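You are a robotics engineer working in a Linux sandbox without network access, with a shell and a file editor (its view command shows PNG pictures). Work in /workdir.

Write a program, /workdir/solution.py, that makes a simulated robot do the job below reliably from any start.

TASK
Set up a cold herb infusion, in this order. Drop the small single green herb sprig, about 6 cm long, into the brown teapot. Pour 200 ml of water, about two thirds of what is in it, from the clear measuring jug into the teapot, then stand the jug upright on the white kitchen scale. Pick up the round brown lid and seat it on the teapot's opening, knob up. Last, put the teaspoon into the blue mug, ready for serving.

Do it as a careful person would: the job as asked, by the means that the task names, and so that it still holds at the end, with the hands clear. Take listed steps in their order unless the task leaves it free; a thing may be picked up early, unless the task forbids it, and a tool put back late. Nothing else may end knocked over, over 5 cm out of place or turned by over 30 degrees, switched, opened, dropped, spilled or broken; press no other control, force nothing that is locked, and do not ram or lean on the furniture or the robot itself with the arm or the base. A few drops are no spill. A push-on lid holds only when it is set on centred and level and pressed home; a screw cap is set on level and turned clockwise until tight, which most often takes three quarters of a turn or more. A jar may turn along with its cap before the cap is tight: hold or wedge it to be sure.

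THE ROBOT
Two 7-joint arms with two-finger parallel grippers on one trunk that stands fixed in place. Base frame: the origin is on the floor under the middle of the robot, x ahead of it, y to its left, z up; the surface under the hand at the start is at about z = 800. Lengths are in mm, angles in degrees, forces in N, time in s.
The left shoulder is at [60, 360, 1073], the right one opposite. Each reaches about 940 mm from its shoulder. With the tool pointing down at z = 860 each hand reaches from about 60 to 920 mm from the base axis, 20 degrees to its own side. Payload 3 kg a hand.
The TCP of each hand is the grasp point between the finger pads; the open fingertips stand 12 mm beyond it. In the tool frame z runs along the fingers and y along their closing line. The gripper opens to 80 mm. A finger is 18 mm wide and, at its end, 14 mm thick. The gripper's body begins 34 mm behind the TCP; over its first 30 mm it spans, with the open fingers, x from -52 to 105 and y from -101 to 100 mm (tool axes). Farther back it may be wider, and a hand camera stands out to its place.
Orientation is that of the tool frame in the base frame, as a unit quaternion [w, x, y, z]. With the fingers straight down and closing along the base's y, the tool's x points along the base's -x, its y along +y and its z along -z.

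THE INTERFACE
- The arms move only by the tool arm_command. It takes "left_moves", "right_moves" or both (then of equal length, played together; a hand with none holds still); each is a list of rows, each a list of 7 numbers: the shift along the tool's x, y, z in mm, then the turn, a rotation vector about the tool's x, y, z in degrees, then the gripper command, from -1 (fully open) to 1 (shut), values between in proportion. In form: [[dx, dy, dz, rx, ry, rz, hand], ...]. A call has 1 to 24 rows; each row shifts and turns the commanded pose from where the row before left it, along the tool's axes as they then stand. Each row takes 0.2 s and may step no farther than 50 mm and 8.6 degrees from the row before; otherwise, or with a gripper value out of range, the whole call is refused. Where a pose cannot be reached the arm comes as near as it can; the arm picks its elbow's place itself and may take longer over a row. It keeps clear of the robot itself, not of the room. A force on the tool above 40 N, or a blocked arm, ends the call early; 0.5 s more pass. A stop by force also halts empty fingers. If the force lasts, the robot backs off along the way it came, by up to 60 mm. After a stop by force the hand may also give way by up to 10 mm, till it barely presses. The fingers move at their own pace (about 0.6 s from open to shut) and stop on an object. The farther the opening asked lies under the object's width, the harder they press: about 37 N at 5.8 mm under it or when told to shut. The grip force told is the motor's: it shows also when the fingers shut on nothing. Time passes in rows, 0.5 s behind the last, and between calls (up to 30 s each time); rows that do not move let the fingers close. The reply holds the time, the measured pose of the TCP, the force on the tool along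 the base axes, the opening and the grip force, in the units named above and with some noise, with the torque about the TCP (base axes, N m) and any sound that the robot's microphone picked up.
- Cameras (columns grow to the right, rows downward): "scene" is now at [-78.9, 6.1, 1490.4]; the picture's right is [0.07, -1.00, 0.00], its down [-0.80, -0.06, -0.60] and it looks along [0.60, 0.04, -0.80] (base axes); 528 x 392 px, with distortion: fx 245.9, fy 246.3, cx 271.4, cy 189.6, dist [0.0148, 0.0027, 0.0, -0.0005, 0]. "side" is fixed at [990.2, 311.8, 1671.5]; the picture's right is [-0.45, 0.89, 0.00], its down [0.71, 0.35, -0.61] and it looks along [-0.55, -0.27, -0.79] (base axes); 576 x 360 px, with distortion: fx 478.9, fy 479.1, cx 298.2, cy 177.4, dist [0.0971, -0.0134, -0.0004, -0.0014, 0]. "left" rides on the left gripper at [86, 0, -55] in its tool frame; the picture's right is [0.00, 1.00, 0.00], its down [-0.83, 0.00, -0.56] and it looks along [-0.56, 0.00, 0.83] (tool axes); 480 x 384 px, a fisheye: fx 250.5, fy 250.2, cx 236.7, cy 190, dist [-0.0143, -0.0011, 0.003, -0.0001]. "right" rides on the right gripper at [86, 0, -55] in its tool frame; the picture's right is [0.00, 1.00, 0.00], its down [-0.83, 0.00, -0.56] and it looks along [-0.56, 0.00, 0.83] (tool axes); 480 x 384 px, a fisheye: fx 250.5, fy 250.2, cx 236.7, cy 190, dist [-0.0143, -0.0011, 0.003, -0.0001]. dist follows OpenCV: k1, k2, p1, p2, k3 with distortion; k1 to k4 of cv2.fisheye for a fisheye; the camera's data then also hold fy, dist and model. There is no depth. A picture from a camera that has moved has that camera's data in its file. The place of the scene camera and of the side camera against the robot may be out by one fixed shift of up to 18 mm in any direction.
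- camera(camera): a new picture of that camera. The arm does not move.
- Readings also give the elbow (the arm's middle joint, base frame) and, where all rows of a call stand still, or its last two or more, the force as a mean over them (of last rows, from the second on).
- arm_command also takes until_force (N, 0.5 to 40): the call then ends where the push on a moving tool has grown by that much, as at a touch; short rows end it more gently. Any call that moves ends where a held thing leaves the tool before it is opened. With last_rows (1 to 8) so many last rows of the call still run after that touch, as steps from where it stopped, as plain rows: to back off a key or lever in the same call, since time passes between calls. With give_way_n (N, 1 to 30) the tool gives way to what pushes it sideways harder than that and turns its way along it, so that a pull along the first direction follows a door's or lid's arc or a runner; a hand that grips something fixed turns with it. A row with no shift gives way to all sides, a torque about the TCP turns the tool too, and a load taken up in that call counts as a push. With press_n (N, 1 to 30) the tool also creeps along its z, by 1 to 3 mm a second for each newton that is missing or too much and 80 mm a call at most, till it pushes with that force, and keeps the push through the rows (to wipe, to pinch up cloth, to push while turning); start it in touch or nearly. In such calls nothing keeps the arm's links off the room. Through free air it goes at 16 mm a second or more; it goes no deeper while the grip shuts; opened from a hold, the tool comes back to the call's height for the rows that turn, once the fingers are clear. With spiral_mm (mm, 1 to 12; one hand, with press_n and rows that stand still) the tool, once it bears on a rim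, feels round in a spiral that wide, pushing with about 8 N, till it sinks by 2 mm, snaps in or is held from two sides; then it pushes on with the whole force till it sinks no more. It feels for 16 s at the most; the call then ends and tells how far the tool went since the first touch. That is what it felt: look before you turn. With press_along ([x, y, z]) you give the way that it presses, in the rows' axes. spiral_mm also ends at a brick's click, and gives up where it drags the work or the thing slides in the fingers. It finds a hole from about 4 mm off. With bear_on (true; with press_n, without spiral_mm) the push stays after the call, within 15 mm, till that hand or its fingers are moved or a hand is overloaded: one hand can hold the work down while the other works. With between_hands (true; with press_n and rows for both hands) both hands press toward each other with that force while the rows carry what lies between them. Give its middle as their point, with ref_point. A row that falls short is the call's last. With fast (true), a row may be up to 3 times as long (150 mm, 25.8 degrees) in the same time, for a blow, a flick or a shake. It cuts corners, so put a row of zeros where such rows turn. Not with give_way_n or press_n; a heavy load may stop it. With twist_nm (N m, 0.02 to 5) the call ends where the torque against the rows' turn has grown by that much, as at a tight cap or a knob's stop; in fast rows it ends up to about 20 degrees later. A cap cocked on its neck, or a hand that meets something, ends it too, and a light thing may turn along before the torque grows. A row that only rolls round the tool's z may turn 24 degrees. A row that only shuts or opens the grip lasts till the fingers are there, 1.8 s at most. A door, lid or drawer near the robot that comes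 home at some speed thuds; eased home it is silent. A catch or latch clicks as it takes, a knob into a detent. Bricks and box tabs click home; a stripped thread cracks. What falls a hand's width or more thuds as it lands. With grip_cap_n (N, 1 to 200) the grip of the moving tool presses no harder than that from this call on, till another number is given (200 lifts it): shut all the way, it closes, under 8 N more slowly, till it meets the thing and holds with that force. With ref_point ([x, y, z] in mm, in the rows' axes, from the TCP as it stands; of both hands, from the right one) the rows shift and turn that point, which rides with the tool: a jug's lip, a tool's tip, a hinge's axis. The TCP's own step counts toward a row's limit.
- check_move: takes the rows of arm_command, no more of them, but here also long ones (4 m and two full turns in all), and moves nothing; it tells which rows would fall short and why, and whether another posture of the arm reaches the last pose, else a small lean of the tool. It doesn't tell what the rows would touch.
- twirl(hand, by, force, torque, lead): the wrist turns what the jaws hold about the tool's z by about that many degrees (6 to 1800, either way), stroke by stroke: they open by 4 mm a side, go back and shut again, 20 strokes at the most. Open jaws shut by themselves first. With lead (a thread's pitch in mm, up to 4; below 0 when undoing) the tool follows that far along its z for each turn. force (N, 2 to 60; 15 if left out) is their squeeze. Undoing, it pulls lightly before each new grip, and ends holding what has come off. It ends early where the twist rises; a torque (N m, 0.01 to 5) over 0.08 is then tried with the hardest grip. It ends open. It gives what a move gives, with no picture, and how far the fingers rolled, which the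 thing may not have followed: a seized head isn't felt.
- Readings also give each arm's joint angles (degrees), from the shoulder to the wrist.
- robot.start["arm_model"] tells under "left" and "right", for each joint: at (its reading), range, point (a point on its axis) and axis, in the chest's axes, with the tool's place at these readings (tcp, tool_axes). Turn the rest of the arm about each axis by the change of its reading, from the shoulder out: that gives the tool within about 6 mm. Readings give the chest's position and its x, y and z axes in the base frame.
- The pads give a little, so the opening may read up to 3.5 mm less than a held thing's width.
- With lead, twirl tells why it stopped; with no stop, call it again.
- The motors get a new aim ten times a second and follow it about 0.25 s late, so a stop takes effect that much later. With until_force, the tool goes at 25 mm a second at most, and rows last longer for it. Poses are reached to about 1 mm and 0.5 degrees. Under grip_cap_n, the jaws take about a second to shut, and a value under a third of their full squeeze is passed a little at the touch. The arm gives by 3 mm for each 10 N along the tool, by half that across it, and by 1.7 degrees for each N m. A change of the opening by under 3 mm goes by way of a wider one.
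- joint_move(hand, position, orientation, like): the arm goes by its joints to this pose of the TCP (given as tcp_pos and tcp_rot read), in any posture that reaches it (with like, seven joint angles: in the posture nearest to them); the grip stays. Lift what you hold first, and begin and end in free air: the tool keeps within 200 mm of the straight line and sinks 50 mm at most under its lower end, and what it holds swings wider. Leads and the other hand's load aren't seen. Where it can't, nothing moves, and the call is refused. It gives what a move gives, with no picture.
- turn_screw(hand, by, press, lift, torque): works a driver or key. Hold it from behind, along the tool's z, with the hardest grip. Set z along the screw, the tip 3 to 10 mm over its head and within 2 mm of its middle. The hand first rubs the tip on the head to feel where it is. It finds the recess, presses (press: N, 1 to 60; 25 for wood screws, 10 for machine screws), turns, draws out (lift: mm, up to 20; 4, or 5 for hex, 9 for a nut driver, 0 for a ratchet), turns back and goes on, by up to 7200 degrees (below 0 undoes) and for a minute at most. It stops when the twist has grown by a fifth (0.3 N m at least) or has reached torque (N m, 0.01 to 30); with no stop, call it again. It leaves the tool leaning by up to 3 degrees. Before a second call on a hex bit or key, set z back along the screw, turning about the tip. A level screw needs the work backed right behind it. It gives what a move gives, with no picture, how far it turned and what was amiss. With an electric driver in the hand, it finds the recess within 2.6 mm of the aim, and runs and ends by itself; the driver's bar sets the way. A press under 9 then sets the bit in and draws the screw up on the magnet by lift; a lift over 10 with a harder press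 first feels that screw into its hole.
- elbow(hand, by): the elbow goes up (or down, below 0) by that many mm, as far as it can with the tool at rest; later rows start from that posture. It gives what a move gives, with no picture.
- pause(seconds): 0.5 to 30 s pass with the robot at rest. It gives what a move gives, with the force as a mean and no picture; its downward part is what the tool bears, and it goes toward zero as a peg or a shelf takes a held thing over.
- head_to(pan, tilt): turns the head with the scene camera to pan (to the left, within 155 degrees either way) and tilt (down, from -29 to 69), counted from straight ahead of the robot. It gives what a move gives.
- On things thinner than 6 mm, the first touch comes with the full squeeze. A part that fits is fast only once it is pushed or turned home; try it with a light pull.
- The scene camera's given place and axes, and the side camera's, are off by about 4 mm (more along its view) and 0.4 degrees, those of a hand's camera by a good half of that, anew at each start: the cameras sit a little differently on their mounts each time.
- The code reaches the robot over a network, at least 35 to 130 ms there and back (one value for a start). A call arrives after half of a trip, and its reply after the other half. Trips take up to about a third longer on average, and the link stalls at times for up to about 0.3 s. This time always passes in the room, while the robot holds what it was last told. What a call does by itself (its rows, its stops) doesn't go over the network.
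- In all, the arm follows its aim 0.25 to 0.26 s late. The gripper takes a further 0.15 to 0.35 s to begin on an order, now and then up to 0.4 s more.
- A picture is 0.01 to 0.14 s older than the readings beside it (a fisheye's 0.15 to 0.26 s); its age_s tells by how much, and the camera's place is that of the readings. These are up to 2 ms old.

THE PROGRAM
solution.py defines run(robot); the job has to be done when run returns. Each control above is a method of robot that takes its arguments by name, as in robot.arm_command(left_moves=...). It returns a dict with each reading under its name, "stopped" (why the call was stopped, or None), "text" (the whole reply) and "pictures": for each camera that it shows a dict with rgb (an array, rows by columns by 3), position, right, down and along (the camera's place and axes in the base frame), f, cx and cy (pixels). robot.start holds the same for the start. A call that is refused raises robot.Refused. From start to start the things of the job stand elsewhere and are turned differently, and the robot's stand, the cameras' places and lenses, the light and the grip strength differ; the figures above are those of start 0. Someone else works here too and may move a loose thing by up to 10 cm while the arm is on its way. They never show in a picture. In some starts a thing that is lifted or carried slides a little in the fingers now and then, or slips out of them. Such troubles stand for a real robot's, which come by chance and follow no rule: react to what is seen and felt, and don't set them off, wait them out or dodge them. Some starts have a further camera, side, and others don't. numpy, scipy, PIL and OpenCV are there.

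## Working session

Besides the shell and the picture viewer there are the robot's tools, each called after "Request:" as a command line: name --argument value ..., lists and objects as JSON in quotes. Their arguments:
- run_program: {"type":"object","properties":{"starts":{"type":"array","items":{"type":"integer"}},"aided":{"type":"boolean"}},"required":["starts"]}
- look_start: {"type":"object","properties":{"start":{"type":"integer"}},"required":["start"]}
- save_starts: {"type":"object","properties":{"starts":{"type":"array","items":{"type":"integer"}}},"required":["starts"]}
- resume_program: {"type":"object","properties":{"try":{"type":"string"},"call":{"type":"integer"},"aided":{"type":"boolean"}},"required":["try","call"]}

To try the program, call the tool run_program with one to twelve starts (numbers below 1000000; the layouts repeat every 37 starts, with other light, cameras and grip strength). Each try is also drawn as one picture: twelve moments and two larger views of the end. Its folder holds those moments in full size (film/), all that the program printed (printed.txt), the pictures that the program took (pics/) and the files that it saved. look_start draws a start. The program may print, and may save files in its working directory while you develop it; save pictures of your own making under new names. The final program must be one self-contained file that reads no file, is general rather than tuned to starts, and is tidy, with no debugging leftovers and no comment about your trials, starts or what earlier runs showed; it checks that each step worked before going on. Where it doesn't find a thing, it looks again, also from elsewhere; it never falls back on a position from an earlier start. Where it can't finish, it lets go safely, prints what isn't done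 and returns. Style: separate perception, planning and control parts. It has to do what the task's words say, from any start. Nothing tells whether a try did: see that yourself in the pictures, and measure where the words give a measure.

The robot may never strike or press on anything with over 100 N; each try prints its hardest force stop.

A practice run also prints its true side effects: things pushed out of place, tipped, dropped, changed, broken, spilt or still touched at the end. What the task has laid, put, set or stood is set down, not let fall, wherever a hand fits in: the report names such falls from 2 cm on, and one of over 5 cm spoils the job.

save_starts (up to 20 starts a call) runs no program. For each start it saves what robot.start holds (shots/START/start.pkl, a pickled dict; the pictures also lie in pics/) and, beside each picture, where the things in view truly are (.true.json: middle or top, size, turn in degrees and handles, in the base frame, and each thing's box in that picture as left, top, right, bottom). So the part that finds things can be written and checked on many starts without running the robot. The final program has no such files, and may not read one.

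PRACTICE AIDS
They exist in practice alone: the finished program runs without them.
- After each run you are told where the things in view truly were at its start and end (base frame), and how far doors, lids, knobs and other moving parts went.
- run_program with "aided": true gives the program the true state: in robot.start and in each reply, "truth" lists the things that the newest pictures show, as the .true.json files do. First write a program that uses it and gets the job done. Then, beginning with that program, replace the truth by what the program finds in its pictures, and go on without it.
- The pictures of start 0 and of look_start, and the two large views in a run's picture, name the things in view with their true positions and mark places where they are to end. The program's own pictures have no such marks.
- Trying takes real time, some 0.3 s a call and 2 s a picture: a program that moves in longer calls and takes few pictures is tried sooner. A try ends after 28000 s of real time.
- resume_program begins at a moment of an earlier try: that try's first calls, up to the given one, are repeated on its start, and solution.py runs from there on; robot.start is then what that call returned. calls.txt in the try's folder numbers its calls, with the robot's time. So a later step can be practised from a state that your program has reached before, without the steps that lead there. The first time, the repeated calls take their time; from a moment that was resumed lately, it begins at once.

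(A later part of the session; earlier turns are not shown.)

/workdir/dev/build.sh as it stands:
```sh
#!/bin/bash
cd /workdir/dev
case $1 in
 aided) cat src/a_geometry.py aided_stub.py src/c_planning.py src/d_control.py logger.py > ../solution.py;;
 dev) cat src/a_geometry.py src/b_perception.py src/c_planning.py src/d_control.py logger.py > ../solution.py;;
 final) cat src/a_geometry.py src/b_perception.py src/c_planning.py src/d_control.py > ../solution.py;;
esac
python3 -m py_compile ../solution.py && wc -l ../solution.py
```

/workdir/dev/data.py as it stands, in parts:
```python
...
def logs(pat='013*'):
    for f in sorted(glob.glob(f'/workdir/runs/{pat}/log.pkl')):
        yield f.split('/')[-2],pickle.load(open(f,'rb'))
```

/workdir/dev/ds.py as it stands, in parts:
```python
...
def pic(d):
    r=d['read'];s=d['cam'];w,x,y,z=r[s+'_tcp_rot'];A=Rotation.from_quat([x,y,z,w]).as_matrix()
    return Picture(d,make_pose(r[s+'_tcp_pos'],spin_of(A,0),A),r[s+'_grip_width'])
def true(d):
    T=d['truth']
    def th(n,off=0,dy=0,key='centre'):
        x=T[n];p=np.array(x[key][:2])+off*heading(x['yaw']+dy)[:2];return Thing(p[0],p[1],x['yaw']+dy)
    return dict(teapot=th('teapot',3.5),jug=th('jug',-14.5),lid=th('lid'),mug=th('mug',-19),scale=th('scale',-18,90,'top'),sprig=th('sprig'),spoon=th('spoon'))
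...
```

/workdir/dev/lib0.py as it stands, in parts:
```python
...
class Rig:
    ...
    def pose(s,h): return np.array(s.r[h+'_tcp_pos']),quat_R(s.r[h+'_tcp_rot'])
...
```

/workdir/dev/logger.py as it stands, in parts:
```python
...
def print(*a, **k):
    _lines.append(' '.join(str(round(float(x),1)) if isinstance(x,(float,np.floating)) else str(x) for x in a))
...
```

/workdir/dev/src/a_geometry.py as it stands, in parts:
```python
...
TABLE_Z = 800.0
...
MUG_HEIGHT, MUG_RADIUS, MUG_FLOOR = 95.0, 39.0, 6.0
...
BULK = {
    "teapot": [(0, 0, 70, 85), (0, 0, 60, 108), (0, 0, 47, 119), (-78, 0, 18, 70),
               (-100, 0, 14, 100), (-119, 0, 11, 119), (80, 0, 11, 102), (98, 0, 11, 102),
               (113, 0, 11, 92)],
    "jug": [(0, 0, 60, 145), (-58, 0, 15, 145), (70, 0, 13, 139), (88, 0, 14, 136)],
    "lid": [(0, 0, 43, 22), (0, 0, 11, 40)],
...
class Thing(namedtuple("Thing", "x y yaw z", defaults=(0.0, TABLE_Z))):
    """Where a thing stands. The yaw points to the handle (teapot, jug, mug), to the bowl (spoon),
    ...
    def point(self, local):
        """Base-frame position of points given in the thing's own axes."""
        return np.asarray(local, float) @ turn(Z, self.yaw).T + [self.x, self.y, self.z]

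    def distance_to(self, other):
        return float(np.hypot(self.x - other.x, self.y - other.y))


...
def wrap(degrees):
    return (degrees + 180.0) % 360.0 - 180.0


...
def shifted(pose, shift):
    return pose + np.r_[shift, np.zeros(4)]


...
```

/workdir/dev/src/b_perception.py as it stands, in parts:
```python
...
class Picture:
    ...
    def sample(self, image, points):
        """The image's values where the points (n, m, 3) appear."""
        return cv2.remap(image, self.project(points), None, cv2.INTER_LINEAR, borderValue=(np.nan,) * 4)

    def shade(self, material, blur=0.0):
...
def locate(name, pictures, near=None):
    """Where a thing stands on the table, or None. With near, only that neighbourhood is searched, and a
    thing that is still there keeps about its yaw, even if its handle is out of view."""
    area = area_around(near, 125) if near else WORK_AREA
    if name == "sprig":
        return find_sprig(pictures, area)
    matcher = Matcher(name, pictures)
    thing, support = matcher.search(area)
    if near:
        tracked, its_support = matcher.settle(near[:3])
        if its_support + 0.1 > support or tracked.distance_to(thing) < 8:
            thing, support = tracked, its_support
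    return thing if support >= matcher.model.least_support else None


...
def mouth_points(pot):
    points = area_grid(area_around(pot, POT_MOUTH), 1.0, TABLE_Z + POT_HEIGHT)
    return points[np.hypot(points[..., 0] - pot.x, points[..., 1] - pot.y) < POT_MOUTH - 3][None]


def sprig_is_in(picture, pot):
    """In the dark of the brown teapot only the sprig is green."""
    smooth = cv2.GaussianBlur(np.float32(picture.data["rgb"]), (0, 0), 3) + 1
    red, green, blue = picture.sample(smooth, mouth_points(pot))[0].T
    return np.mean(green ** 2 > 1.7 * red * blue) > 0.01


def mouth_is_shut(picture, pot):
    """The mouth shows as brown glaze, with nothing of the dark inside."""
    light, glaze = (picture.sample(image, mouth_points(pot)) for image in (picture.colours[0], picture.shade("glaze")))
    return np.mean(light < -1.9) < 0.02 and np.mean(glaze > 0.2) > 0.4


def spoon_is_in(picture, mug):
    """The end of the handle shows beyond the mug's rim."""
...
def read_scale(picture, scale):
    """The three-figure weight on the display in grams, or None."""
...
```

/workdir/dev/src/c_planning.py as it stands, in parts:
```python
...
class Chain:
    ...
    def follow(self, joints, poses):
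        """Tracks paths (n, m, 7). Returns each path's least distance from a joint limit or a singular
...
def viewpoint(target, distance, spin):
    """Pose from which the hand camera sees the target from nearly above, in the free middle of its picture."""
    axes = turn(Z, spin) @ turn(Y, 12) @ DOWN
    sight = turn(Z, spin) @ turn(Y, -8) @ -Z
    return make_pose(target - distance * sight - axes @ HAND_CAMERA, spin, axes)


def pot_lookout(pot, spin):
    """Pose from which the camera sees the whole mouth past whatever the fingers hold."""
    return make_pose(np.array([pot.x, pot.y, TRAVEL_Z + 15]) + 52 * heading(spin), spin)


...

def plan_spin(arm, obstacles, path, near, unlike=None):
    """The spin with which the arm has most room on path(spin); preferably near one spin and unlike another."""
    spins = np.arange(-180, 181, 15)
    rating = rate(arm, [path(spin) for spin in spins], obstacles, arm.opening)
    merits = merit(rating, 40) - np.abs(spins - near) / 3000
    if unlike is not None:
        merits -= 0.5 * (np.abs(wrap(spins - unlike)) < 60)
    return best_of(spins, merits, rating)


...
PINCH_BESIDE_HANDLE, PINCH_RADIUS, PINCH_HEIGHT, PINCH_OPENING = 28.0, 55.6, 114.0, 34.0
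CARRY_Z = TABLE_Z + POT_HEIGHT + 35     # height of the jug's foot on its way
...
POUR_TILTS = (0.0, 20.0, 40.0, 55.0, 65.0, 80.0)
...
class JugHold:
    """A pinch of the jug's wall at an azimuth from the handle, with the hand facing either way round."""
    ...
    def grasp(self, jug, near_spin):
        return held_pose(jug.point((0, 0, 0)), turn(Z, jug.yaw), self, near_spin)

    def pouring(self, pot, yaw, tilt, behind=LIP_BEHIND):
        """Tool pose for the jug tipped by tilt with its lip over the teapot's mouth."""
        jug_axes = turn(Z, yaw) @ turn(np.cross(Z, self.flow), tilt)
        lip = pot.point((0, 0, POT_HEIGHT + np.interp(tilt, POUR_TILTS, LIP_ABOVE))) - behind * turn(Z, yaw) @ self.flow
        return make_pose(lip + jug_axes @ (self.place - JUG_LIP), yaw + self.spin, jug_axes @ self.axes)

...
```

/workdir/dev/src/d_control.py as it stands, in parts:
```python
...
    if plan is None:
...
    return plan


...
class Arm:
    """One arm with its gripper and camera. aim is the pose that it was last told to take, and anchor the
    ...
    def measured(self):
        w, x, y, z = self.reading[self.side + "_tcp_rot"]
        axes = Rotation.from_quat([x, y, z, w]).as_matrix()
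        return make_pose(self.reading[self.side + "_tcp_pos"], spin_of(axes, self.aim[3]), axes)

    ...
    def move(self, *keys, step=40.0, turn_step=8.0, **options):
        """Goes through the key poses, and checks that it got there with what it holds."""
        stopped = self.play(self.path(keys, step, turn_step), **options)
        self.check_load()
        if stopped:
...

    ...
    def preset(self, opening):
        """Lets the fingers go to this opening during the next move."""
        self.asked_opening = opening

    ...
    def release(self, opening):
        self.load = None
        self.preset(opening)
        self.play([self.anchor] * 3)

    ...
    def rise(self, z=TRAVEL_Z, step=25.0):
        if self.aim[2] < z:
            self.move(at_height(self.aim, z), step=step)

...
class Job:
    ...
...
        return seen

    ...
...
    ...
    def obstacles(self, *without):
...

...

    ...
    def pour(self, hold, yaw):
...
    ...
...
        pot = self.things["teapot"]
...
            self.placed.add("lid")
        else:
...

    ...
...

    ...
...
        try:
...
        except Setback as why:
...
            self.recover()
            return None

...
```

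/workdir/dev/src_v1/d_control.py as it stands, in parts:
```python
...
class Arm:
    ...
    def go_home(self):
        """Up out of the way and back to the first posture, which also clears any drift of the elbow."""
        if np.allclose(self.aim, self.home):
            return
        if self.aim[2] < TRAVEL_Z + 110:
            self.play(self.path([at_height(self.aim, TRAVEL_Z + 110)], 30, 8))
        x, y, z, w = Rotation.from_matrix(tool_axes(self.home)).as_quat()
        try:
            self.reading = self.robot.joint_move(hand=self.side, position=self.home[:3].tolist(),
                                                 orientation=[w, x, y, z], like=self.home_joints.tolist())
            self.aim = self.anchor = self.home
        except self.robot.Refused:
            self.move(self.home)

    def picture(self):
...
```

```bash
    return best_grasp(arms, obstacles, options, SPOON_OPENING, good_clearance=18)


def plan_shifting_grasp(arms, obstacles, spoon):
    """Any grasp that lifts the spoon out of a tight place."""
    places = {SPOON_WAIST: 0.0, -35: 0.15, -55: 0.4, 0: 0.3, 46: 0.4}       # with how much less sure they hold
    options = [(spoon_grip(spoon, along, pitch, spin), places[along] + (skew / 35) ** 2 + (pitch / 100) ** 2)
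               for along, pitch, skew in product(places, range(-45, 46, 15), range(-30, 31, 15))
               for spin in spins_like(spoon.yaw + skew, 180)]
    return best_grasp(arms, obstacles, options, opening=38, good_clearance=16)


def spoon_in_mug(mug, azimuth, lean, hold, near_spin):
    """Tool pose with the spoon's bowl on the mug's floor and its handle leaning towards azimuth."""
    axes = turn(Z, azimuth + 180) @ turn(Y, 90 - lean)
    tip = mug.point((0, 0, MUG_FLOOR + 4)) - (MUG_HEIGHT / 2 * np.tan(np.radians(lean)) - 2) * heading(azimuth)
    return held_pose(tip - SPOON_TIP * axes[:, 0], axes, hold, near_spin)


def plan_spoon_stand(arm, obstacles, mug, hold):
    """Path that lowers the held spoon into the mug."""
    paths, penalties = [], []
    for azimuth, lean in product(range(0, 360, 15), (15, 22)):
        for spin in spins_like(spoon_in_mug(mug, azimuth, lean, hold, 0)[3]):
            low = spoon_in_mug(mug, azimuth, lean, hold, spin)
            paths.append([shifted(low, (MUG_HEIGHT + 50) * Z), low])
            penalties.append(abs(spin - arm.aim[3]) / 2500 + (22 - lean) / 60 + 0.3 * (abs(wrap(azimuth - mug.yaw)) < 40))
    margin, clearance = rate(arm, paths, obstacles, SPOON_OPENING)
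    # The fingers reach into the mug, but the rest of the hand has to stay clear of it.
    over_mug = Obstacles({"mug": mug}, obstacles.clutter).clearance(np.array(paths), HAND_BODY)
    rating = Rating(margin, np.minimum(clearance, 2 * over_mug))
    return best_of(paths, merit(rating, 24) - penalties, rating)
'''
s=s.replace('''def merit(rating, good_clearance):''','''def rate_with_load(arm, paths, obstacles, opening, holds, body, carried):
    """Like rate, also for the held thing's body between the keys given by the slice carried."""
    paths = np.array(paths)
    margin, clearance = rate(arm, paths, obstacles, opening)
    ok = np.isfinite(clearance)
    if ok.any():
        points = np.array([(body - hold.place) @ hold.axes for hold in holds])[ok]
        # A load is meant to come close to its goal, so its distances count double.
        clearance[ok] = np.minimum(clearance[ok], 2 * obstacles.clearance(subdivide(paths[ok, carried], 50, 20), points))
    return Rating(margin, clearance)


def merit(rating, good_clearance):''')
s=s.replace('''    return np.where(rating.margin >= LEAST_MARGIN, 2 - shortfall, -np.inf)
''','''    return 2 - shortfall


def best_of(options, merits, rating):
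    """The option of most merit among those that are in reach and touch nothing, or None."""
    merits = np.where(rating.clearance > 0, merits, -np.inf)
    return options[np.argmax(merits)] if np.isfinite(merits.max()) else None
''')
s=s.replace('''    """Joint margin and clearance of the arm on each path (n, keys, 7), starting where it is now."""''','''    """Joint margin and clearance of the arm on each path (n, keys, 7), starting where it is now. A path that
    is out of reach has no clearance."""''')
s=s.replace('''to the known things, to the clutter and to any further upright cylinders.''','to the known things and to the clutter.').replace('without=(), posts=()','without=()').replace(' + list(posts)','')
open('src/c_planning.py','w').write(s)
s=open('src/a_geometry.py').read()
s=s.replace('from scipy import ndimage, optimize','from scipy import ndimage')
s=s.replace('''SCALE_HEIGHT = 18.0
SPRIG_LENGTH, SPRIG_WIDTH = 61.0, 29.0
''','''SCALE_HEIGHT = 18.0
PAN_MIDDLE, DISPLAY_MIDDLE = (22.0, 0.0, SCALE_HEIGHT), (-84.0, 0.0, SCALE_HEIGHT)
''').replace('LID_HEIGHT, KNOB_WIDTH = 42.5, 12.0, 40.0, 18.0','LID_HEIGHT = 42.5, 12.0, 40.0')
open('src/a_geometry.py','w').write(s)
E
cat > src/d_control.py <<'E'


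# ======================================================================================
# Control
# ======================================================================================

# Places of the TCP for looking at the whole table: x, y to the arm's own side, and the tool's lean.
SURVEY_Z, STEREO_BASE = TABLE_Z + 360, 60.0
SURVEYS = (((490, 290, 16), (680, 170, 0)), ((470, 130, 16), (660, 340, 8)))
HOME, PARKING = (500, 420, 16), (430, 640, 16)
ATTEMPTS = 8
GRIP_WIDTHS = {"sprig": (2.0, 50.0), "jug": (2.0, 7.0), "lid": (15.0, 23.0), "spoon": (3.0, 33.0)}


class Setback(Exception):
    """A step did not go as planned, and may be tried again."""


class GiveUp(Exception):
    """The job cannot be finished."""


def required(plan, trouble):
    if plan is None:
        raise Setback(trouble)
    return plan


# What a hand holds, the pose and the width with which it took it up, and the opening that frees it.
Load = namedtuple("Load", "name rest width opening")


class Arm:
    """One arm with its gripper and camera. aim is the pose that it was last told to take, and anchor the
    best guess at the robot's own commanded pose, from which the next rows count."""

    def __init__(self, robot, side):
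        self.robot, self.side = robot, side
        self.reading = start = robot.start
        self.chain = Chain(start["arm_model"][side], np.array(start["chest position"]), np.array(start["chest axes"]))
        self.aim = np.zeros(7)
        self.aim = self.anchor = self.measured()
        self.asked_opening = self.opening
        self.load = None
        self.home = self.high_pose(*HOME)
        self.home_joints = self.chain.follow(self.joints, subdivide(np.array([[self.aim, self.home]]), 30, 10))[2][0]

    @property
    def joints(self):
        return np.array(self.reading[self.side + "_joint angles"])

    @property
    def opening(self):
        return self.reading[self.side + "_grip_width"]

    def measured(self):
        w, x, y, z = self.reading[self.side + "_tcp_rot"]
        axes = Rotation.from_quat([x, y, z, w]).as_matrix()
        return make_pose(self.reading[self.side + "_tcp_pos"], spin_of(axes, self.aim[3]), axes)

    def high_pose(self, x, y, lean):
        return make_pose((x, y if self.side == "left" else -y, SURVEY_Z), 0, turn(Y, lean) @ DOWN)

    def play(self, poses, **options):
        """Sends the poses as rows. Returns why the robot stopped early, or None."""
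        grip = np.clip(1 - self.asked_opening / 40, -1, 1)
        path = np.vstack([self.anchor, poses])
        for first in range(0, len(poses), 24):
            part = path[first:first + 25]
            axes = tool_axes(part)
            back = axes[:-1].swapaxes(1, 2)
            shifts = (back @ np.diff(part[:, :3], axis=0)[..., None])[..., 0]
            turns = Rotation.from_matrix(back @ axes[1:]).as_rotvec(degrees=True)
            rows = np.column_stack([shifts, turns, np.full(len(shifts), grip)])
            self.reading = self.robot.arm_command(**{self.side + "_moves": rows.tolist()}, **options)
            self.aim = part[len(part) // 2]
            if self.reading["stopped"] or np.linalg.norm(self.measured()[:3] - part[-1, :3]) > 8:
                self.aim = self.anchor = self.measured()
                return self.reading["stopped"] or "fell short of its pose"
        self.aim = path[-1]
        self.anchor = (self.aim + self.measured()) / 2
        return None

    def path(self, keys, step, turn_step):
        return subdivide(np.array([self.anchor, *keys]), step, turn_step)

    def check_load(self):
        if self.load and self.opening < GRIP_WIDTHS[self.load.name][0]:
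            name, self.load = self.load.name, None
            raise Setback(f"the {name} is no longer in the hand")

    def check_grip(self):
        """A thing that shifts between the pads changes their opening."""
        if abs(self.opening - self.load.width) > 0.5:
            raise Setback(f"the grip on the {self.load.name} has changed from {self.load.width} to {self.opening} mm")

    def move(self, *keys, step=40.0, turn_step=8.0, **options):
        """Goes through the key poses, and checks that it got there with what it holds."""
        stopped = self.play(self.path(keys, step, turn_step), **options)
        self.check_load()
        if stopped:
            raise Setback(f"the {self.side} arm stopped ({stopped})")

    def lower(self, pose):
        """A slow move that gives up at any touch."""
        self.move(pose, step=5, until_force=6)

    def touch(self, pose, force=4.0, step=2.0):
        """Creeps towards the pose until the hand feels a touch. Tells whether it did."""
        stopped = self.play(self.path([pose], step, 2), until_force=force)
        self.check_load()
        return stopped is not None

    def preset(self, opening):
        """Lets the fingers go to this opening during the next move."""
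        self.asked_opening = opening

    def grasp(self, name):
        """Shuts the fingers, and checks that they hold something of the right width."""
        rest, opening = self.aim, self.asked_opening
        self.preset(0)
        self.play([self.anchor] * 3)
        width, (least, most) = self.opening, GRIP_WIDTHS[name]
        if not least <= width <= most:
            self.release(opening)
            raise Setback(f"the fingers missed the {name}: they shut to {width} mm")
        self.load = Load(name, rest, width, opening)

    def release(self, opening):
        self.load = None
        self.preset(opening)
        self.play([self.anchor] * 3)

    def set_down(self, rest):
        """Carries the load to where rest has it on the table, lowers it until it touches and lets go."""
        high = max(self.aim[2], rest[2] + 45)
        if np.hypot(*(self.aim - rest)[:2]) > 15:
            high = max(high, rest[2] + CARRY_Z - TABLE_Z)
        self.move(at_height(self.aim, high), at_height(rest, high), shifted(rest, 45 * Z), step=18, turn_step=5)
        self.touch(rest, step=2.5)
        self.release(self.load.opening)

    def wait(self, seconds):
        self.reading = self.robot.pause(seconds=seconds)
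        self.check_load()

    def rise(self, z=TRAVEL_Z, step=25.0):
        if self.aim[2] < z:
            self.move(at_height(self.aim, z), step=step)

    def go_home(self):
        """Up out of the way and back to the first posture, which also clears any drift of the elbow."""
        if np.allclose(self.aim, self.home):
            return
        for z, step in ((TRAVEL_Z, 15), (SURVEY_Z - 30, 35)):
            if self.aim[2] < z:
                self.play(self.path([at_height(self.aim, z)], step, 8))
        self.preset(80)
        x, y, z, w = Rotation.from_matrix(tool_axes(self.home)).as_quat()
        try:
            self.reading = self.robot.joint_move(hand=self.side, position=self.home[:3].tolist(),
                                                 orientation=[w, x, y, z], like=self.home_joints.tolist())
            self.aim = self.home
            self.anchor = self.measured()
        except self.robot.Refused:
            self.play(self.path([self.home], 40, 8))

    def picture(self):
        """A picture is a little older than its readings, so the arm first comes to rest."""
        self.wait(0.5)
        return Picture(self.robot.camera(camera=self.side)["pictures"][self.side], self.measured(), self.opening)


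class Job:
    """The steps of the job, each with a check of its result."""

    def __init__(self, robot):
        self.left, self.right = self.arms = Arm(robot, "left"), Arm(robot, "right")
        self.things = {}        # where each thing stands, or stood before it was picked up
        self.clutter = None
        self.placed = set()     # what has been let go of at its goal
        self.final_tilt, self.poured = FINAL_TILT, False

    # ---- Looking ---------------------------------------------------------------------

    def survey(self, *needed):
        """Finds the things and the clutter from above; looks from elsewhere if one is missing."""
        kept = {name: thing for name, thing in self.things.items() if name in self.placed}
        if "lid" in self.placed:        # the teapot is told by its open mouth
            kept["teapot"] = self.things["teapot"]
        pictures = []
        for spots in SURVEYS:
            for arm in self.arms:
                arm.go_home()
            for arm in self.arms:
                for (x, y, lean), further in product(spots, (0, STEREO_BASE)):
                    arm.move(arm.high_pose(x + further, y, lean))
                    pictures.append(arm.picture())
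                arm.move(arm.home)
            found = {name: locate(name, pictures[::2]) for name in BULK if name not in kept and name not in self.placed}
            self.things = {**kept, **{name: thing for name, thing in found.items() if thing}}
            missing = [name for name in needed if name not in self.things]
            if not missing:
                self.clutter = Clutter([StereoPair(*pair, self.things) for pair in zip(pictures[::2], pictures[1::2])])
                return
        raise GiveUp("cannot find the " + " or the ".join(missing))

    def sight(self, name, picture):
        return required(locate(name, [picture], self.things[name]), f"the {name} is no longer where it was")

    def confirm(self, arm, name):
        """Measures a thing from where the hand is now, and checks that it has stayed in its place."""
        seen = self.sight(name, arm.picture())
        if seen.distance_to(self.things[name]) > 12:
            raise Setback(f"the {name} is {seen.distance_to(self.things[name]):.0f} mm from where it was")
        return seen

    def follow(self, arm, name, lookout, **pace):
        """Goes to the lookout pose for a thing and measures it, again if it was not where expected."""
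        for _ in range(4):
            before = self.things[name]
            arm.move(lookout(before), **pace)
            self.things[name] = self.sight(name, arm.picture())
            if self.things[name].distance_to(before) < 12:
                return self.things[name]
        raise Setback(f"the {name} does not stay in one place")

    def inspect(self, arm, lookout, judge, near=None):
        """Judges a result from a lookout, and from a second side if the first view does not show it."""
        spin = None
        for _ in range(2):
            spin = required(plan_spin(arm, self.obstacles(), lambda spin: [lookout(spin)], arm.aim[3] if near is None else near, spin),
                            "there is no room to look at the result")
            arm.preset(70)
            arm.move(lookout(spin))
            verdict = judge(arm.picture())
            if verdict:
                return verdict
        return None

    def obstacles(self, *without):
        return Obstacles(self.things, self.clutter, [*without, *(arm.load.name for arm in self.arms if arm.load)])

    def working_arm(self):
        return max(self.arms, key=lambda arm: np.abs(arm.aim - arm.home).sum())

    # ---- Picking up and putting back -------------------------------------------------

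    def pick(self, name, planner, arms):
        """Grasps a thing that lies on the table, looking again at each stage on the way to it."""
        def plan(candidates):
            grasp = required(planner(candidates, self.obstacles(name), self.things[name]), f"there is no room to grasp the {name}")
            grasp.arm.preset(grasp.opening)
            return grasp

        grasp = plan(arms)
        arm, spin = grasp.arm, np.clip(grasp.pose[3], -200, 200)
        planned_for = self.follow(arm, name, lambda thing: viewpoint(thing.point((0, 0, 0)), 290, spin))
        pose = plan([arm]).pose
        arm.move(at_height(pose, TRAVEL_Z + 20), at_height(pose, TRAVEL_Z - 20))
        arm.lower(shifted(pose, 60 * Z))
        thing = self.confirm(arm, name)
        pose = shifted(pose, thing.point((0, 0, 0)) - planned_for.point((0, 0, 0)))
        arm.lower(shifted(pose, 20 * Z))
        if arm.touch(pose, force=3, step=1):
            arm.move(shifted(arm.aim, 0.6 * Z))
        arm.grasp(name)
        back, pose = turn(Z, -thing.yaw), arm.measured()
        return arm, Hold(back @ (pose[:3] - thing.point((0, 0, 0))), back @ tool_axes(pose))

    def set_aside(self, arm, hold, body, next_grasp):
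        """Sets what the hand holds down in a free place, where it can be grasped better."""
        arm.set_down(required(plan_rest(arm, self.obstacles(), hold, body, next_grasp), f"there is no free place for the {arm.load.name}"))

    def recover(self):
        """Puts back what the hands hold and takes them out of the way."""
        for arm in self.arms:
            for let_go in (lambda: arm.set_down(arm.load.rest), lambda: arm.set_down(at_height(arm.aim, arm.load.rest[2]))):
                try:
                    if arm.load:
                        let_go()
                except Setback as why:
                    print(f"While putting a thing back: {why}.")
            if arm.load:
                arm.release(arm.load.opening)
            arm.go_home()

    def over_pot(self, arm, low_z):
        """Carries what the hand holds to the teapot and measures its mouth. Returns the hand's spin."""
        pot = self.things["teapot"]
        arm.rise(TRAVEL_Z + 15)
        spin = plan_spin(arm, self.obstacles("teapot"), near=arm.aim[3], path=lambda spin: [
            pot_lookout(pot, spin), make_pose((pot.x, pot.y, TRAVEL_Z), spin), make_pose((pot.x, pot.y, low_z), spin)])
        required(spin, "the teapot is out of reach")
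        self.follow(arm, "teapot", lambda pot: pot_lookout(pot, spin), step=30)
        return spin

    # ---- The sprig -------------------------------------------------------------------

    def drop_sprig(self):
        self.survey("sprig", "teapot")
        arm, _ = self.pick("sprig", plan_sprig_grasp, self.arms)
        arm.move(shifted(arm.aim, 60 * Z), step=12)
        release_z = TABLE_Z + POT_HEIGHT - 2
        spin, pot = self.over_pot(arm, release_z), self.things["teapot"]
        arm.move(make_pose((pot.x, pot.y, release_z + 40), spin), step=25)
        arm.lower(make_pose((pot.x, pot.y, release_z), spin))
        arm.release(40)
        self.placed.add("sprig")
        arm.move(shifted(arm.aim, 35 * Z), step=12)
        arm.rise()

    def sprig_is_done(self):
        pot = self.things["teapot"]
        if self.inspect(self.working_arm(), lambda spin: pot_lookout(pot, spin), lambda picture: sprig_is_in(picture, pot)):
            self.placed.add("sprig")
        elif "sprig" in self.placed:
            # It was let go inside the mouth, so it can only be out of sight in there unless it shows elsewhere.
            self.placed.remove("sprig")
            self.survey("teapot")
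            if "sprig" not in self.things:
                self.placed.add("sprig")
        if "sprig" in self.placed:
            self.things.pop("sprig", None)
        return "sprig" in self.placed

    # ---- The water -------------------------------------------------------------------

    def take_jug(self, pinch):
        arm, jug = self.left, self.things["jug"]
        grasp = pinch.hold.grasp(jug, pinch.spin)
        arm.preset(PINCH_OPENING)
        arm.move(at_height(grasp, TRAVEL_Z + 60), shifted(grasp, 60 * Z))
        if "jug" not in self.placed:
            grasp = pinch.hold.grasp(self.confirm(arm, "jug")._replace(yaw=jug.yaw), pinch.spin)
        arm.move(shifted(grasp, 55 * Z))
        arm.move(grasp, step=4, until_force=4)
        arm.grasp("jug")
        arm.move(shifted(arm.aim, (CARRY_Z - jug.z) * Z), step=12)

    def find_pinch(self):
        """Looks closely at the jug, and plans how to pour with it."""
        self.survey("jug", "teapot", "scale")
        self.right.move(self.right.high_pose(*PARKING))
        if "jug" not in self.placed:
            self.follow(self.left, "jug", lambda jug: viewpoint(jug.point((0, 0, 100)), 265, -20))
        return plan_pour(self.left, self.obstacles("jug"), self.things["jug"], self.things["teapot"])

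    def shift_jug(self):
        pinch = required(plan_shifting_pinch(self.left, self.obstacles("jug"), self.things["jug"]), "there is no room to grasp the jug")
        self.take_jug(pinch)
        self.placed.discard("jug")
        self.set_aside(self.left, pinch.hold, JUG_BODY, JugHold(PINCH_BESIDE_HANDLE, np.sign(pinch.hold.axes[0, 0]) or 1).grasp)

    def pour(self, hold, yaw):
        """Tips the jug in stages, and only as long as it sits in the fingers as it did."""
        arm, pot = self.left, self.things["teapot"]
        arm.check_grip()
        arm.move(hold.lookout(pot, yaw), step=18, turn_step=6)
        self.confirm(arm, "teapot")
        try:
            for tilts, turn_step in (((0,), 3), ((20, 40), 3), ((52,), 3), ((55, 62), 0.5), ((65, 68), 0.5), ((self.final_tilt,), 0.5)):
                arm.check_grip()
                arm.move(*(hold.pouring(pot, yaw, tilt) for tilt in tilts), step=15, turn_step=turn_step)
            self.poured = True
            arm.wait(4)
        finally:
            tilts = [tilt for tilt in POUR_TILTS[::-1] if tilt < hold.tilt(arm.aim)]
            arm.move(*(hold.pouring(pot, yaw, tilt) for tilt in tilts or [0]), step=15, turn_step=3)

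    def stand_jug(self, hold):
        arm = self.left
        yaw = required(plan_jug_stand(arm, self.obstacles("scale"), hold, self.things["scale"]), "the scale is out of reach")
        scale = self.follow(arm, "scale", lambda scale: hold.upright(np.r_[scale.point(PAN_MIDDLE)[:2], CARRY_Z], yaw), step=18, turn_step=6)
        foot = scale.point(PAN_MIDDLE)
        stand = hold.upright(foot, yaw)
        arm.move(shifted(stand, 45 * Z), step=15)
        if not arm.touch(shifted(stand, -8 * Z), step=2.5):
            raise Setback("the jug met no scale")
        arm.release(PINCH_OPENING)
        self.things["jug"] = Thing(foot[0], foot[1], yaw, foot[2])
        self.placed |= {"jug", "scale"}
        arm.move(shifted(arm.aim, -50 * tool_axes(arm.aim)[:, 2]), step=15)
        arm.rise(TRAVEL_Z + 40)

    def pour_water(self):
        pinch = self.find_pinch()
        if pinch is None or pinch.clearance < 14:
            self.shift_jug()
            pinch = required(self.find_pinch(), "there is no way to pour from where the jug stands")
        self.take_jug(pinch)
        if not self.poured:
            self.pour(pinch.hold, pinch.pour_yaw)
        self.stand_jug(pinch.hold)

    def water_is_done(self):
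        """The scale tells how much is left in the jug. If that is too much, the next pour goes steeper."""
        if not (self.poured and "jug" in self.placed):
            return False
        scale = self.things["scale"]
        weight = self.inspect(self.left, lambda spin: viewpoint(scale.point(DISPLAY_MIDDLE), 265, spin),
                              lambda picture: read_scale(picture, scale), near=scale.yaw)
        if weight is None:
            print("The jug was felt to stand on the scale, but the display cannot be read.")
            return True
        print(f"The scale shows {weight} g: about {200 + FINAL_WEIGHT - weight} ml have left the jug.")
        if weight > FINAL_WEIGHT + WEIGHT_TOLERANCE:
            # A new pinch may hold the jug a little differently, so the tilt is made up only in part.
            self.final_tilt += min(0.5 * (weight - FINAL_WEIGHT) / GRAMS_PER_DEGREE, 1.0)
            self.poured = False
        return self.poured

    # ---- The lid ---------------------------------------------------------------------

    def seat_lid(self):
        self.survey("lid", "teapot")
        arm, hold = self.pick("lid", plan_lid_grasp, self.arms)
        seat_z = TABLE_Z + LID_SEAT_HEIGHT + hold.place[2]
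        arm.move(shifted(arm.aim, 60 * Z), step=12)
        # The same camera measures the lid in the hand and the mouth, so that its own error cancels.
        seen, support = measure_hold("lid", arm.picture(), hold)
        offset = (seen if support > 0.5 else hold).place * (1, 1, 0) @ hold.axes
        spin, pot = self.over_pot(arm, seat_z), self.things["teapot"]
        seat = make_pose(np.array([pot.x, pot.y, seat_z]) + turn(Z, spin) @ DOWN @ offset, spin)
        arm.move(shifted(seat, 30 * Z), step=25)
        if not arm.touch(shifted(seat, -8 * Z), force=6):
            raise Setback("the lid met no teapot")
        if arm.aim[2] > seat_z + 5:
            raise Setback(f"the lid stops {arm.aim[2] - seat_z:.0f} mm above its seat")
        arm.release(44)
        self.things["lid"] = pot._replace(z=TABLE_Z + LID_SEAT_HEIGHT)
        self.placed.add("lid")
        arm.rise()

    def lid_is_done(self):
        pot = self.things["teapot"]
        if self.inspect(self.working_arm(), lambda spin: pot_lookout(pot, spin), lambda picture: mouth_is_shut(picture, pot)):
            self.placed.add("lid")
        else:
            self.placed.discard("lid")
        return "lid" in self.placed

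    # ---- The spoon -------------------------------------------------------------------

    def take_spoon(self, planner):
        arm, hold = self.pick("spoon", planner, [self.right])
        arm.move(shifted(arm.aim, 130 * Z), step=15)
        arm.rise(TRAVEL_Z + 50)
        return hold

    def serve_spoon(self):
        arm = self.right
        self.survey("spoon", "mug")
        grasp = plan_serving_grasp([arm], self.obstacles("spoon"), self.things["spoon"])
        if grasp is None or grasp.clearance < 9:
            self.set_aside(arm, self.take_spoon(plan_shifting_grasp), SPOON_BODY, serving_grip)
            self.survey("spoon", "mug")
        hold = self.take_spoon(plan_serving_grasp)
        spin = plan_spin(arm, self.obstacles(), lambda spin: [mug_lookout(self.things["mug"], spin)], arm.aim[3])
        required(spin, "the mug is out of reach")
        mug = self.follow(arm, "mug", lambda mug: mug_lookout(mug, spin), step=25)
        seen, support = measure_hold("spoon", arm.picture(), hold)
        path = plan_spoon_stand(arm, self.obstacles("mug"), mug, seen if support > 0.65 else hold)
        if path is None:
            self.set_aside(arm, hold, SPOON_BODY, serving_grip)
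            raise Setback("the spoon could not go into the mug as it was held")
        high, low = path
        arm.move(high, shifted(low, (MUG_HEIGHT + 15) * Z), step=20)
        arm.lower(shifted(low, 30 * Z))
        arm.touch(low, force=2.5)
        arm.release(15)
        arm.move(shifted(arm.aim, 70 * Z), step=8)
        arm.rise(TRAVEL_Z + 40)

    def spoon_is_done(self):
        mug = self.things["mug"]
        return self.inspect(self.right, lambda spin: viewpoint(mug.point((0, 0, MUG_HEIGHT)), 260, spin),
                            lambda picture: spoon_is_in(picture, mug))

    # ---- The whole job ---------------------------------------------------------------

    def guarded(self, action):
        try:
            return action()
        except Setback as why:
            print(f"Setback: {why}.")
            self.recover()
            return None

    def accomplish(self, step, is_done):
        for _ in range(ATTEMPTS):
            self.guarded(step)
            if self.guarded(is_done):
                return
        raise GiveUp(f"{ATTEMPTS} attempts did not do it")


def run(robot):
    job = Job(robot)
    steps = [("the sprig into the teapot", job.drop_sprig, job.sprig_is_done),
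             ("200 ml of water into the teapot and the jug onto the scale", job.pour_water, job.water_is_done),
             ("the lid onto the teapot", job.seat_lid, job.lid_is_done),
             ("the teaspoon into the mug", job.serve_spoon, job.spoon_is_done)]
    try:
        while steps:
            job.accomplish(*steps[0][1:])
            steps.pop(0)
        print("All four steps are done.")
    except (GiveUp, robot.Refused) as why:
        print(f"Stopping: {why}. Not done: " + "; ".join(step[0] for step in steps) + ".")
    job.recover()
E
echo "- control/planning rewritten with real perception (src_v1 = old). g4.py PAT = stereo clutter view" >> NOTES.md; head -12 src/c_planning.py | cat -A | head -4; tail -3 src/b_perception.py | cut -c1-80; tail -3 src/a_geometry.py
```

```text
# ======================================================================================$
# Planning$
# ======================================================================================$
$
    fits = places.max(1).min(0)
    row, column = np.unravel_index(np.argmax(places.max(1).sum(0)), fits.shape)
    return int(places[:, :, row, column].argmax(1) @ (100, 10, 1)) if fits[row, 
    return np.concatenate(parts, axis=-2)
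```

```bash
cd /workdir/dev; python3 - <<'E'
s=open('src/d_control.py').read()
def rep(a,b):
    global s
    assert s.count(a)==1,(s.count(a),a); s=s.replace(a,b)
rep('''            self.aim = self.home
            self.anchor = self.measured()
        except''','''            self.aim = self.anchor = self.home
            if self.reading["stopped"]:
                self.aim = self.anchor = self.measured()
        except''')
rep("high = max(high, rest[2] + CARRY_Z - TABLE_Z)","high = max(high, CARRY_Z + PINCH_HEIGHT)")
rep('''            grasp = pinch.hold.grasp(self.confirm(arm, "jug")._replace(yaw=jug.yaw), pinch.spin)
        arm.move(shifted(grasp, 55 * Z))
''','''            self.confirm(arm, "jug")
''')
rep('''        """Looks closely at the jug, and plans how to pour with it."""
''','''        """Measures the jug from two opposite sides, which cancels the camera's error, and plans the pour."""
        def lookout(jug, spin=-90):
            return viewpoint(jug.point((0, 0, 100)), 265, spin)

''')
rep('''            self.follow(self.left, "jug", lambda jug: viewpoint(jug.point((0, 0, 100)), 265, -20))
''','''            first = self.follow(self.left, "jug", lookout)
            self.left.move(lookout(first, 90))
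            second = self.confirm(self.left, "jug")
            self.things["jug"] = Thing((first.x + second.x) / 2, (first.y + second.y) / 2, first.yaw + wrap(second.yaw - first.yaw) / 2)
''')
rep("JugHold(PINCH_BESIDE_HANDLE, np.sign(pinch.hold.axes[0, 0]) or 1).grasp","JugHold(PINCH_BESIDE_HANDLE, 1).grasp")
rep('''            tilts = [tilt for tilt in POUR_TILTS[::-1] if tilt < hold.tilt(arm.aim)]
            arm.move(*(hold.pouring(pot, yaw, tilt) for tilt in tilts or [0]), step=15, turn_step=3)
''','''            # The way back is higher, in case the jug has slid down in the fingers.
            arm.move(arm.aim, *(shifted(hold.pouring(pot, yaw, tilt), 25 * (tilt < 50) * Z)
                                for tilt in POUR_TILTS[::-1] if tilt < hold.tilt(arm.aim) - 1), step=15, turn_step=3)
''')
rep('''        pot = self.things["teapot"]
        if self.inspect(self.working_arm(), lambda spin: pot_lookout(pot, spin), lambda picture: sprig_is_in(picture, pot)):
''','''        if self.inspect(self.working_arm(), "teapot", pot_lookout, sprig_is_in):
''')
a=s.index("    def inspect("); b=s.index("    def obstacles(")
s=s[:a]+'''    def inspect(self, arm, name, lookout, judge, near=None):
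        """Judges a result at a thing from a lookout, and from a second side if the first does not show it."""
        thing, spin = self.things[name], None
        for _ in range(2):
            spin = plan_spin(arm, self.obstacles(), lambda spin: [lookout(thing, spin)], arm.aim[3] if near is None else near, spin)
            arm.preset(70)
            arm.move(lookout(thing, required(spin, f"there is no room to look at the {name}")))
            picture = arm.picture()
            seen = thing if name in self.placed else locate(name, [picture], thing)
            verdict = seen and judge(picture, seen)
            if verdict:
                return verdict
        return False

'''+s[b:]
rep('''        if "lid" in self.placed:        # the teapot is told by its open mouth
            kept["teapot"] = self.things["teapot"]
''','')
rep("for name in BULK if name not in kept and name not in self.placed}","for name in BULK if name not in self.placed}")
rep('''        self.placed = set()     # what has been let go of at its goal''','''        self.placed = set()     # what has been let go of at its goal, and what it rests on''')
rep('''        scale = self.things["scale"]
        weight = self.inspect(self.left, lambda spin: viewpoint(scale.point(DISPLAY_MIDDLE), 265, spin),
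                              lambda picture: read_scale(picture, scale), near=scale.yaw)
        if weight is None:''','''        weight = self.inspect(self.left, "scale", display_lookout, read_scale, near=self.things["scale"].yaw)
        if not weight:''')
rep('''        self.placed.add("lid")
        arm.rise()
''','''        self.placed |= {"lid", "teapot"}
        arm.rise()
''')
a=s.index("    def lid_is_done("); b=s.index("    # ---- The spoon")
s=s[:a]+'''    def lid_is_done(self):
        if "lid" in self.placed and not self.inspect(self.working_arm(), "teapot", pot_lookout, mouth_is_shut):
            self.placed -= {"lid", "teapot"}
        return "lid" in self.placed

'''+s[b:]
rep('''        arm.release(15)
''','''        arm.release(15)
        self.placed.add("spoon")
''')
a=s.index("    def spoon_is_done("); b=s.index("    # ---- The whole job")
s=s[:a]+'''    def spoon_is_done(self):
        if "spoon" in self.placed and not self.inspect(self.right, "mug", rim_lookout, spoon_is_in):
            self.placed.remove("spoon")
        return "spoon" in self.placed

'''+s[b:]
rep('''        for _ in range(ATTEMPTS):
            self.guarded(step)
            if self.guarded(is_done):
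                return
''','''        done = False
        for _ in range(ATTEMPTS):
            if done is not None:        # if only the check was cut short, only the check is repeated
                self.guarded(step)
            done = self.guarded(is_done)
            if done:
                return
''')
rep('''    def guarded(self, action):
''','''    def guarded(self, action):
        """The action's result, or None after a setback."""
''')
rep('''        arm.release(40)
        self.placed.add("sprig")
''','''        arm.release(40)
        self.placed.add("sprig")
''')
rep('''        self.placed.add("spoon")
''','''        self.placed.add("spoon")
        del self.things["spoon"]
''')
open('src/d_control.py','w').write(s)
s=open('src/c_planning.py').read()
rep('''def plan_spin(''','''def rim_lookout(mug, spin):
    return viewpoint(mug.point((0, 0, MUG_HEIGHT)), 260, spin)


def display_lookout(scale, spin):
    return viewpoint(scale.point(DISPLAY_MIDDLE), 270, spin)


def plan_spin(''')
open('src/c_planning.py','w').write(s)
s=open('src/b_perception.py').read()
rep("if its_support + 0.1 > support or tracked","if thing is None or its_support + 0.1 > support or tracked")
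open('src/b_perception.py','w').write(s.rstrip('\n')+'\n\n\n')
s=open('src/a_geometry.py').read(); open('src/a_geometry.py','w').write(s.rstrip('\n')+'\n\n\n')
s=open('src/c_planning.py').read(); open('src/c_planning.py','w').write(s.rstrip('\n')+'\n')
E
cat > g5.py <<'E'
exec(open('ds.py').read())
import sys
for run,L in logs('01[34]*'):
    out=[]
    a=[d for d in L if d['tags'][1]=='look:teapot' and d['tags'][4]=='drop_sprig'][-1]; b=[d for d in L if d['tags'][1]=='drop_sprig'][-1]
    c=[d for d in L if d['tags'][1]=='look:teapot' and d['tags'][4]=='seat_lid'][-1]; e=[d for d in L if d['tags'][1]=='seat_lid'][-1]
    for d in (a,b):
        P=pic(d); t=locate('teapot',[P],true(d)['teapot']); out.append('%s'%(t and int(sprig_is_in(P,t))))
    for d in (b,c,e):
        P=pic(d); t=true(d)['teapot']; out.append('%d g%.2f'%(mouth_is_shut(P,t),np.mean(P.sample(P.shade('glaze'),mouth_points(t))>0.2)))
    S=[d for d in L if d['tags'][1]=='serve_spoon' and d['read']['right_grip_width']>9 and d['read']['right_grip_force']<1]
    if S:
        d=S[-1]; P=pic(d); T=true(d)['mug']; t=locate('mug',[P],T); out.append('mug %s in %s'%(t and round(t.distance_to(T),1),t and spoon_is_in(P,t)))
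    print(run[9:],' | '.join(out))
E
python3 g5.py
```

```text
2 0 | 1 | 0 g0.07 | 0 g0.02 | 1 g0.93
3 0 | 1 | 0 g0.35 | 0 g0.02 | 1 g0.94 | mug 1.9 in True
4 0 | 1 | 0 g0.02 | 0 g0.00 | 1 g0.93
5 0 | 1 | 0 g0.18 | 0 g0.12 | 1 g0.94
6 0 | 1 | 0 g0.05 | 0 g0.05 | 1 g0.94 | mug 2.2 in True
7 0 | 1 | 0 g0.09 | 0 g0.00 | 1 g0.92
11 0 | 1 | 0 g0.02 | 0 g0.00 | 1 g0.95 | mug 2.6 in True
12 0 | 1 | 0 g0.02 | 0 g0.00 | 1 g0.96
24 0 | 1 | 0 g0.07 | 0 g0.06 | 1 g0.94 | mug 1.7 in True
28 0 | 1 | 0 g0.01 | 0 g0.01 | 1 g0.94
29 0 | 1 | 0 g0.01 | 0 g0.01 | 1 g0.93 | mug 1.6 in True
36 0 | 1 | 0 g0.00 | 0 g0.04 | 1 g0.95 | mug 0.2 in True
54 0 | 1 | 0 g0.07 | 0 g0.04 | 1 g0.94
9 0 | 1 | 0 g0.01 | 0 g0.08 | 1 g0.94
```

```bash
cd /workdir/dev; sed -i 's/np.mean(glaze > 0.2) > 0.4/np.mean(glaze > 0.2) > 0.7/' src/b_perception.py
cat >> logger.py <<'E'
def _wrap(name, show):
    f = globals()[name]
    def g(*a, **k):
        r = f(*a, **k); print('#', name, show(r, a) if r is not None else None); return r
    globals()[name] = g
_wrap('plan_pour', lambda r, a: 'az%.0f spin%.0f c%.0f dir%.0f' % (np.degrees(np.arctan2(*r.hold.place[1::-1])), r.spin, r.clearance, wrap(r.pour_yaw + 180)))
_wrap('plan_shifting_pinch', lambda r, a: 'az%.0f spin%.0f c%.0f' % (np.degrees(np.arctan2(*r.hold.place[1::-1])), r.spin, r.clearance))
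_wrap('plan_rest', lambda r, a: np.round(r))
_wrap('best_grasp', lambda r, a: '%s %s m%.2f c%.0f' % (r.arm.side, np.round(r.pose), r.merit, r.clearance))
_wrap('measure_hold', lambda r, a: '%s d%s sw%.0f f%.2f' % (a[0], (r[0].place - a[2].place).round(1), Rotation.from_matrix(a[2].axes.T @ r[0].axes).as_rotvec(degrees=True)[1], r[1]))
_touch = Arm.touch
def _t(self, pose, **k):
    r = _touch(self, pose, **k); print('# touch', _sys._getframe(1).f_code.co_name, r, self.aim[2] - pose[2]); return r
Arm.touch = _t
_grasp = Arm.grasp
def _g(self, name):
    _grasp(self, name); print('# grasp', name, self.opening, self.reading[self.side + '_grip_force'])
Arm.grasp = _g
E
./build.sh dev
```

```text
1590 ../solution.py
```

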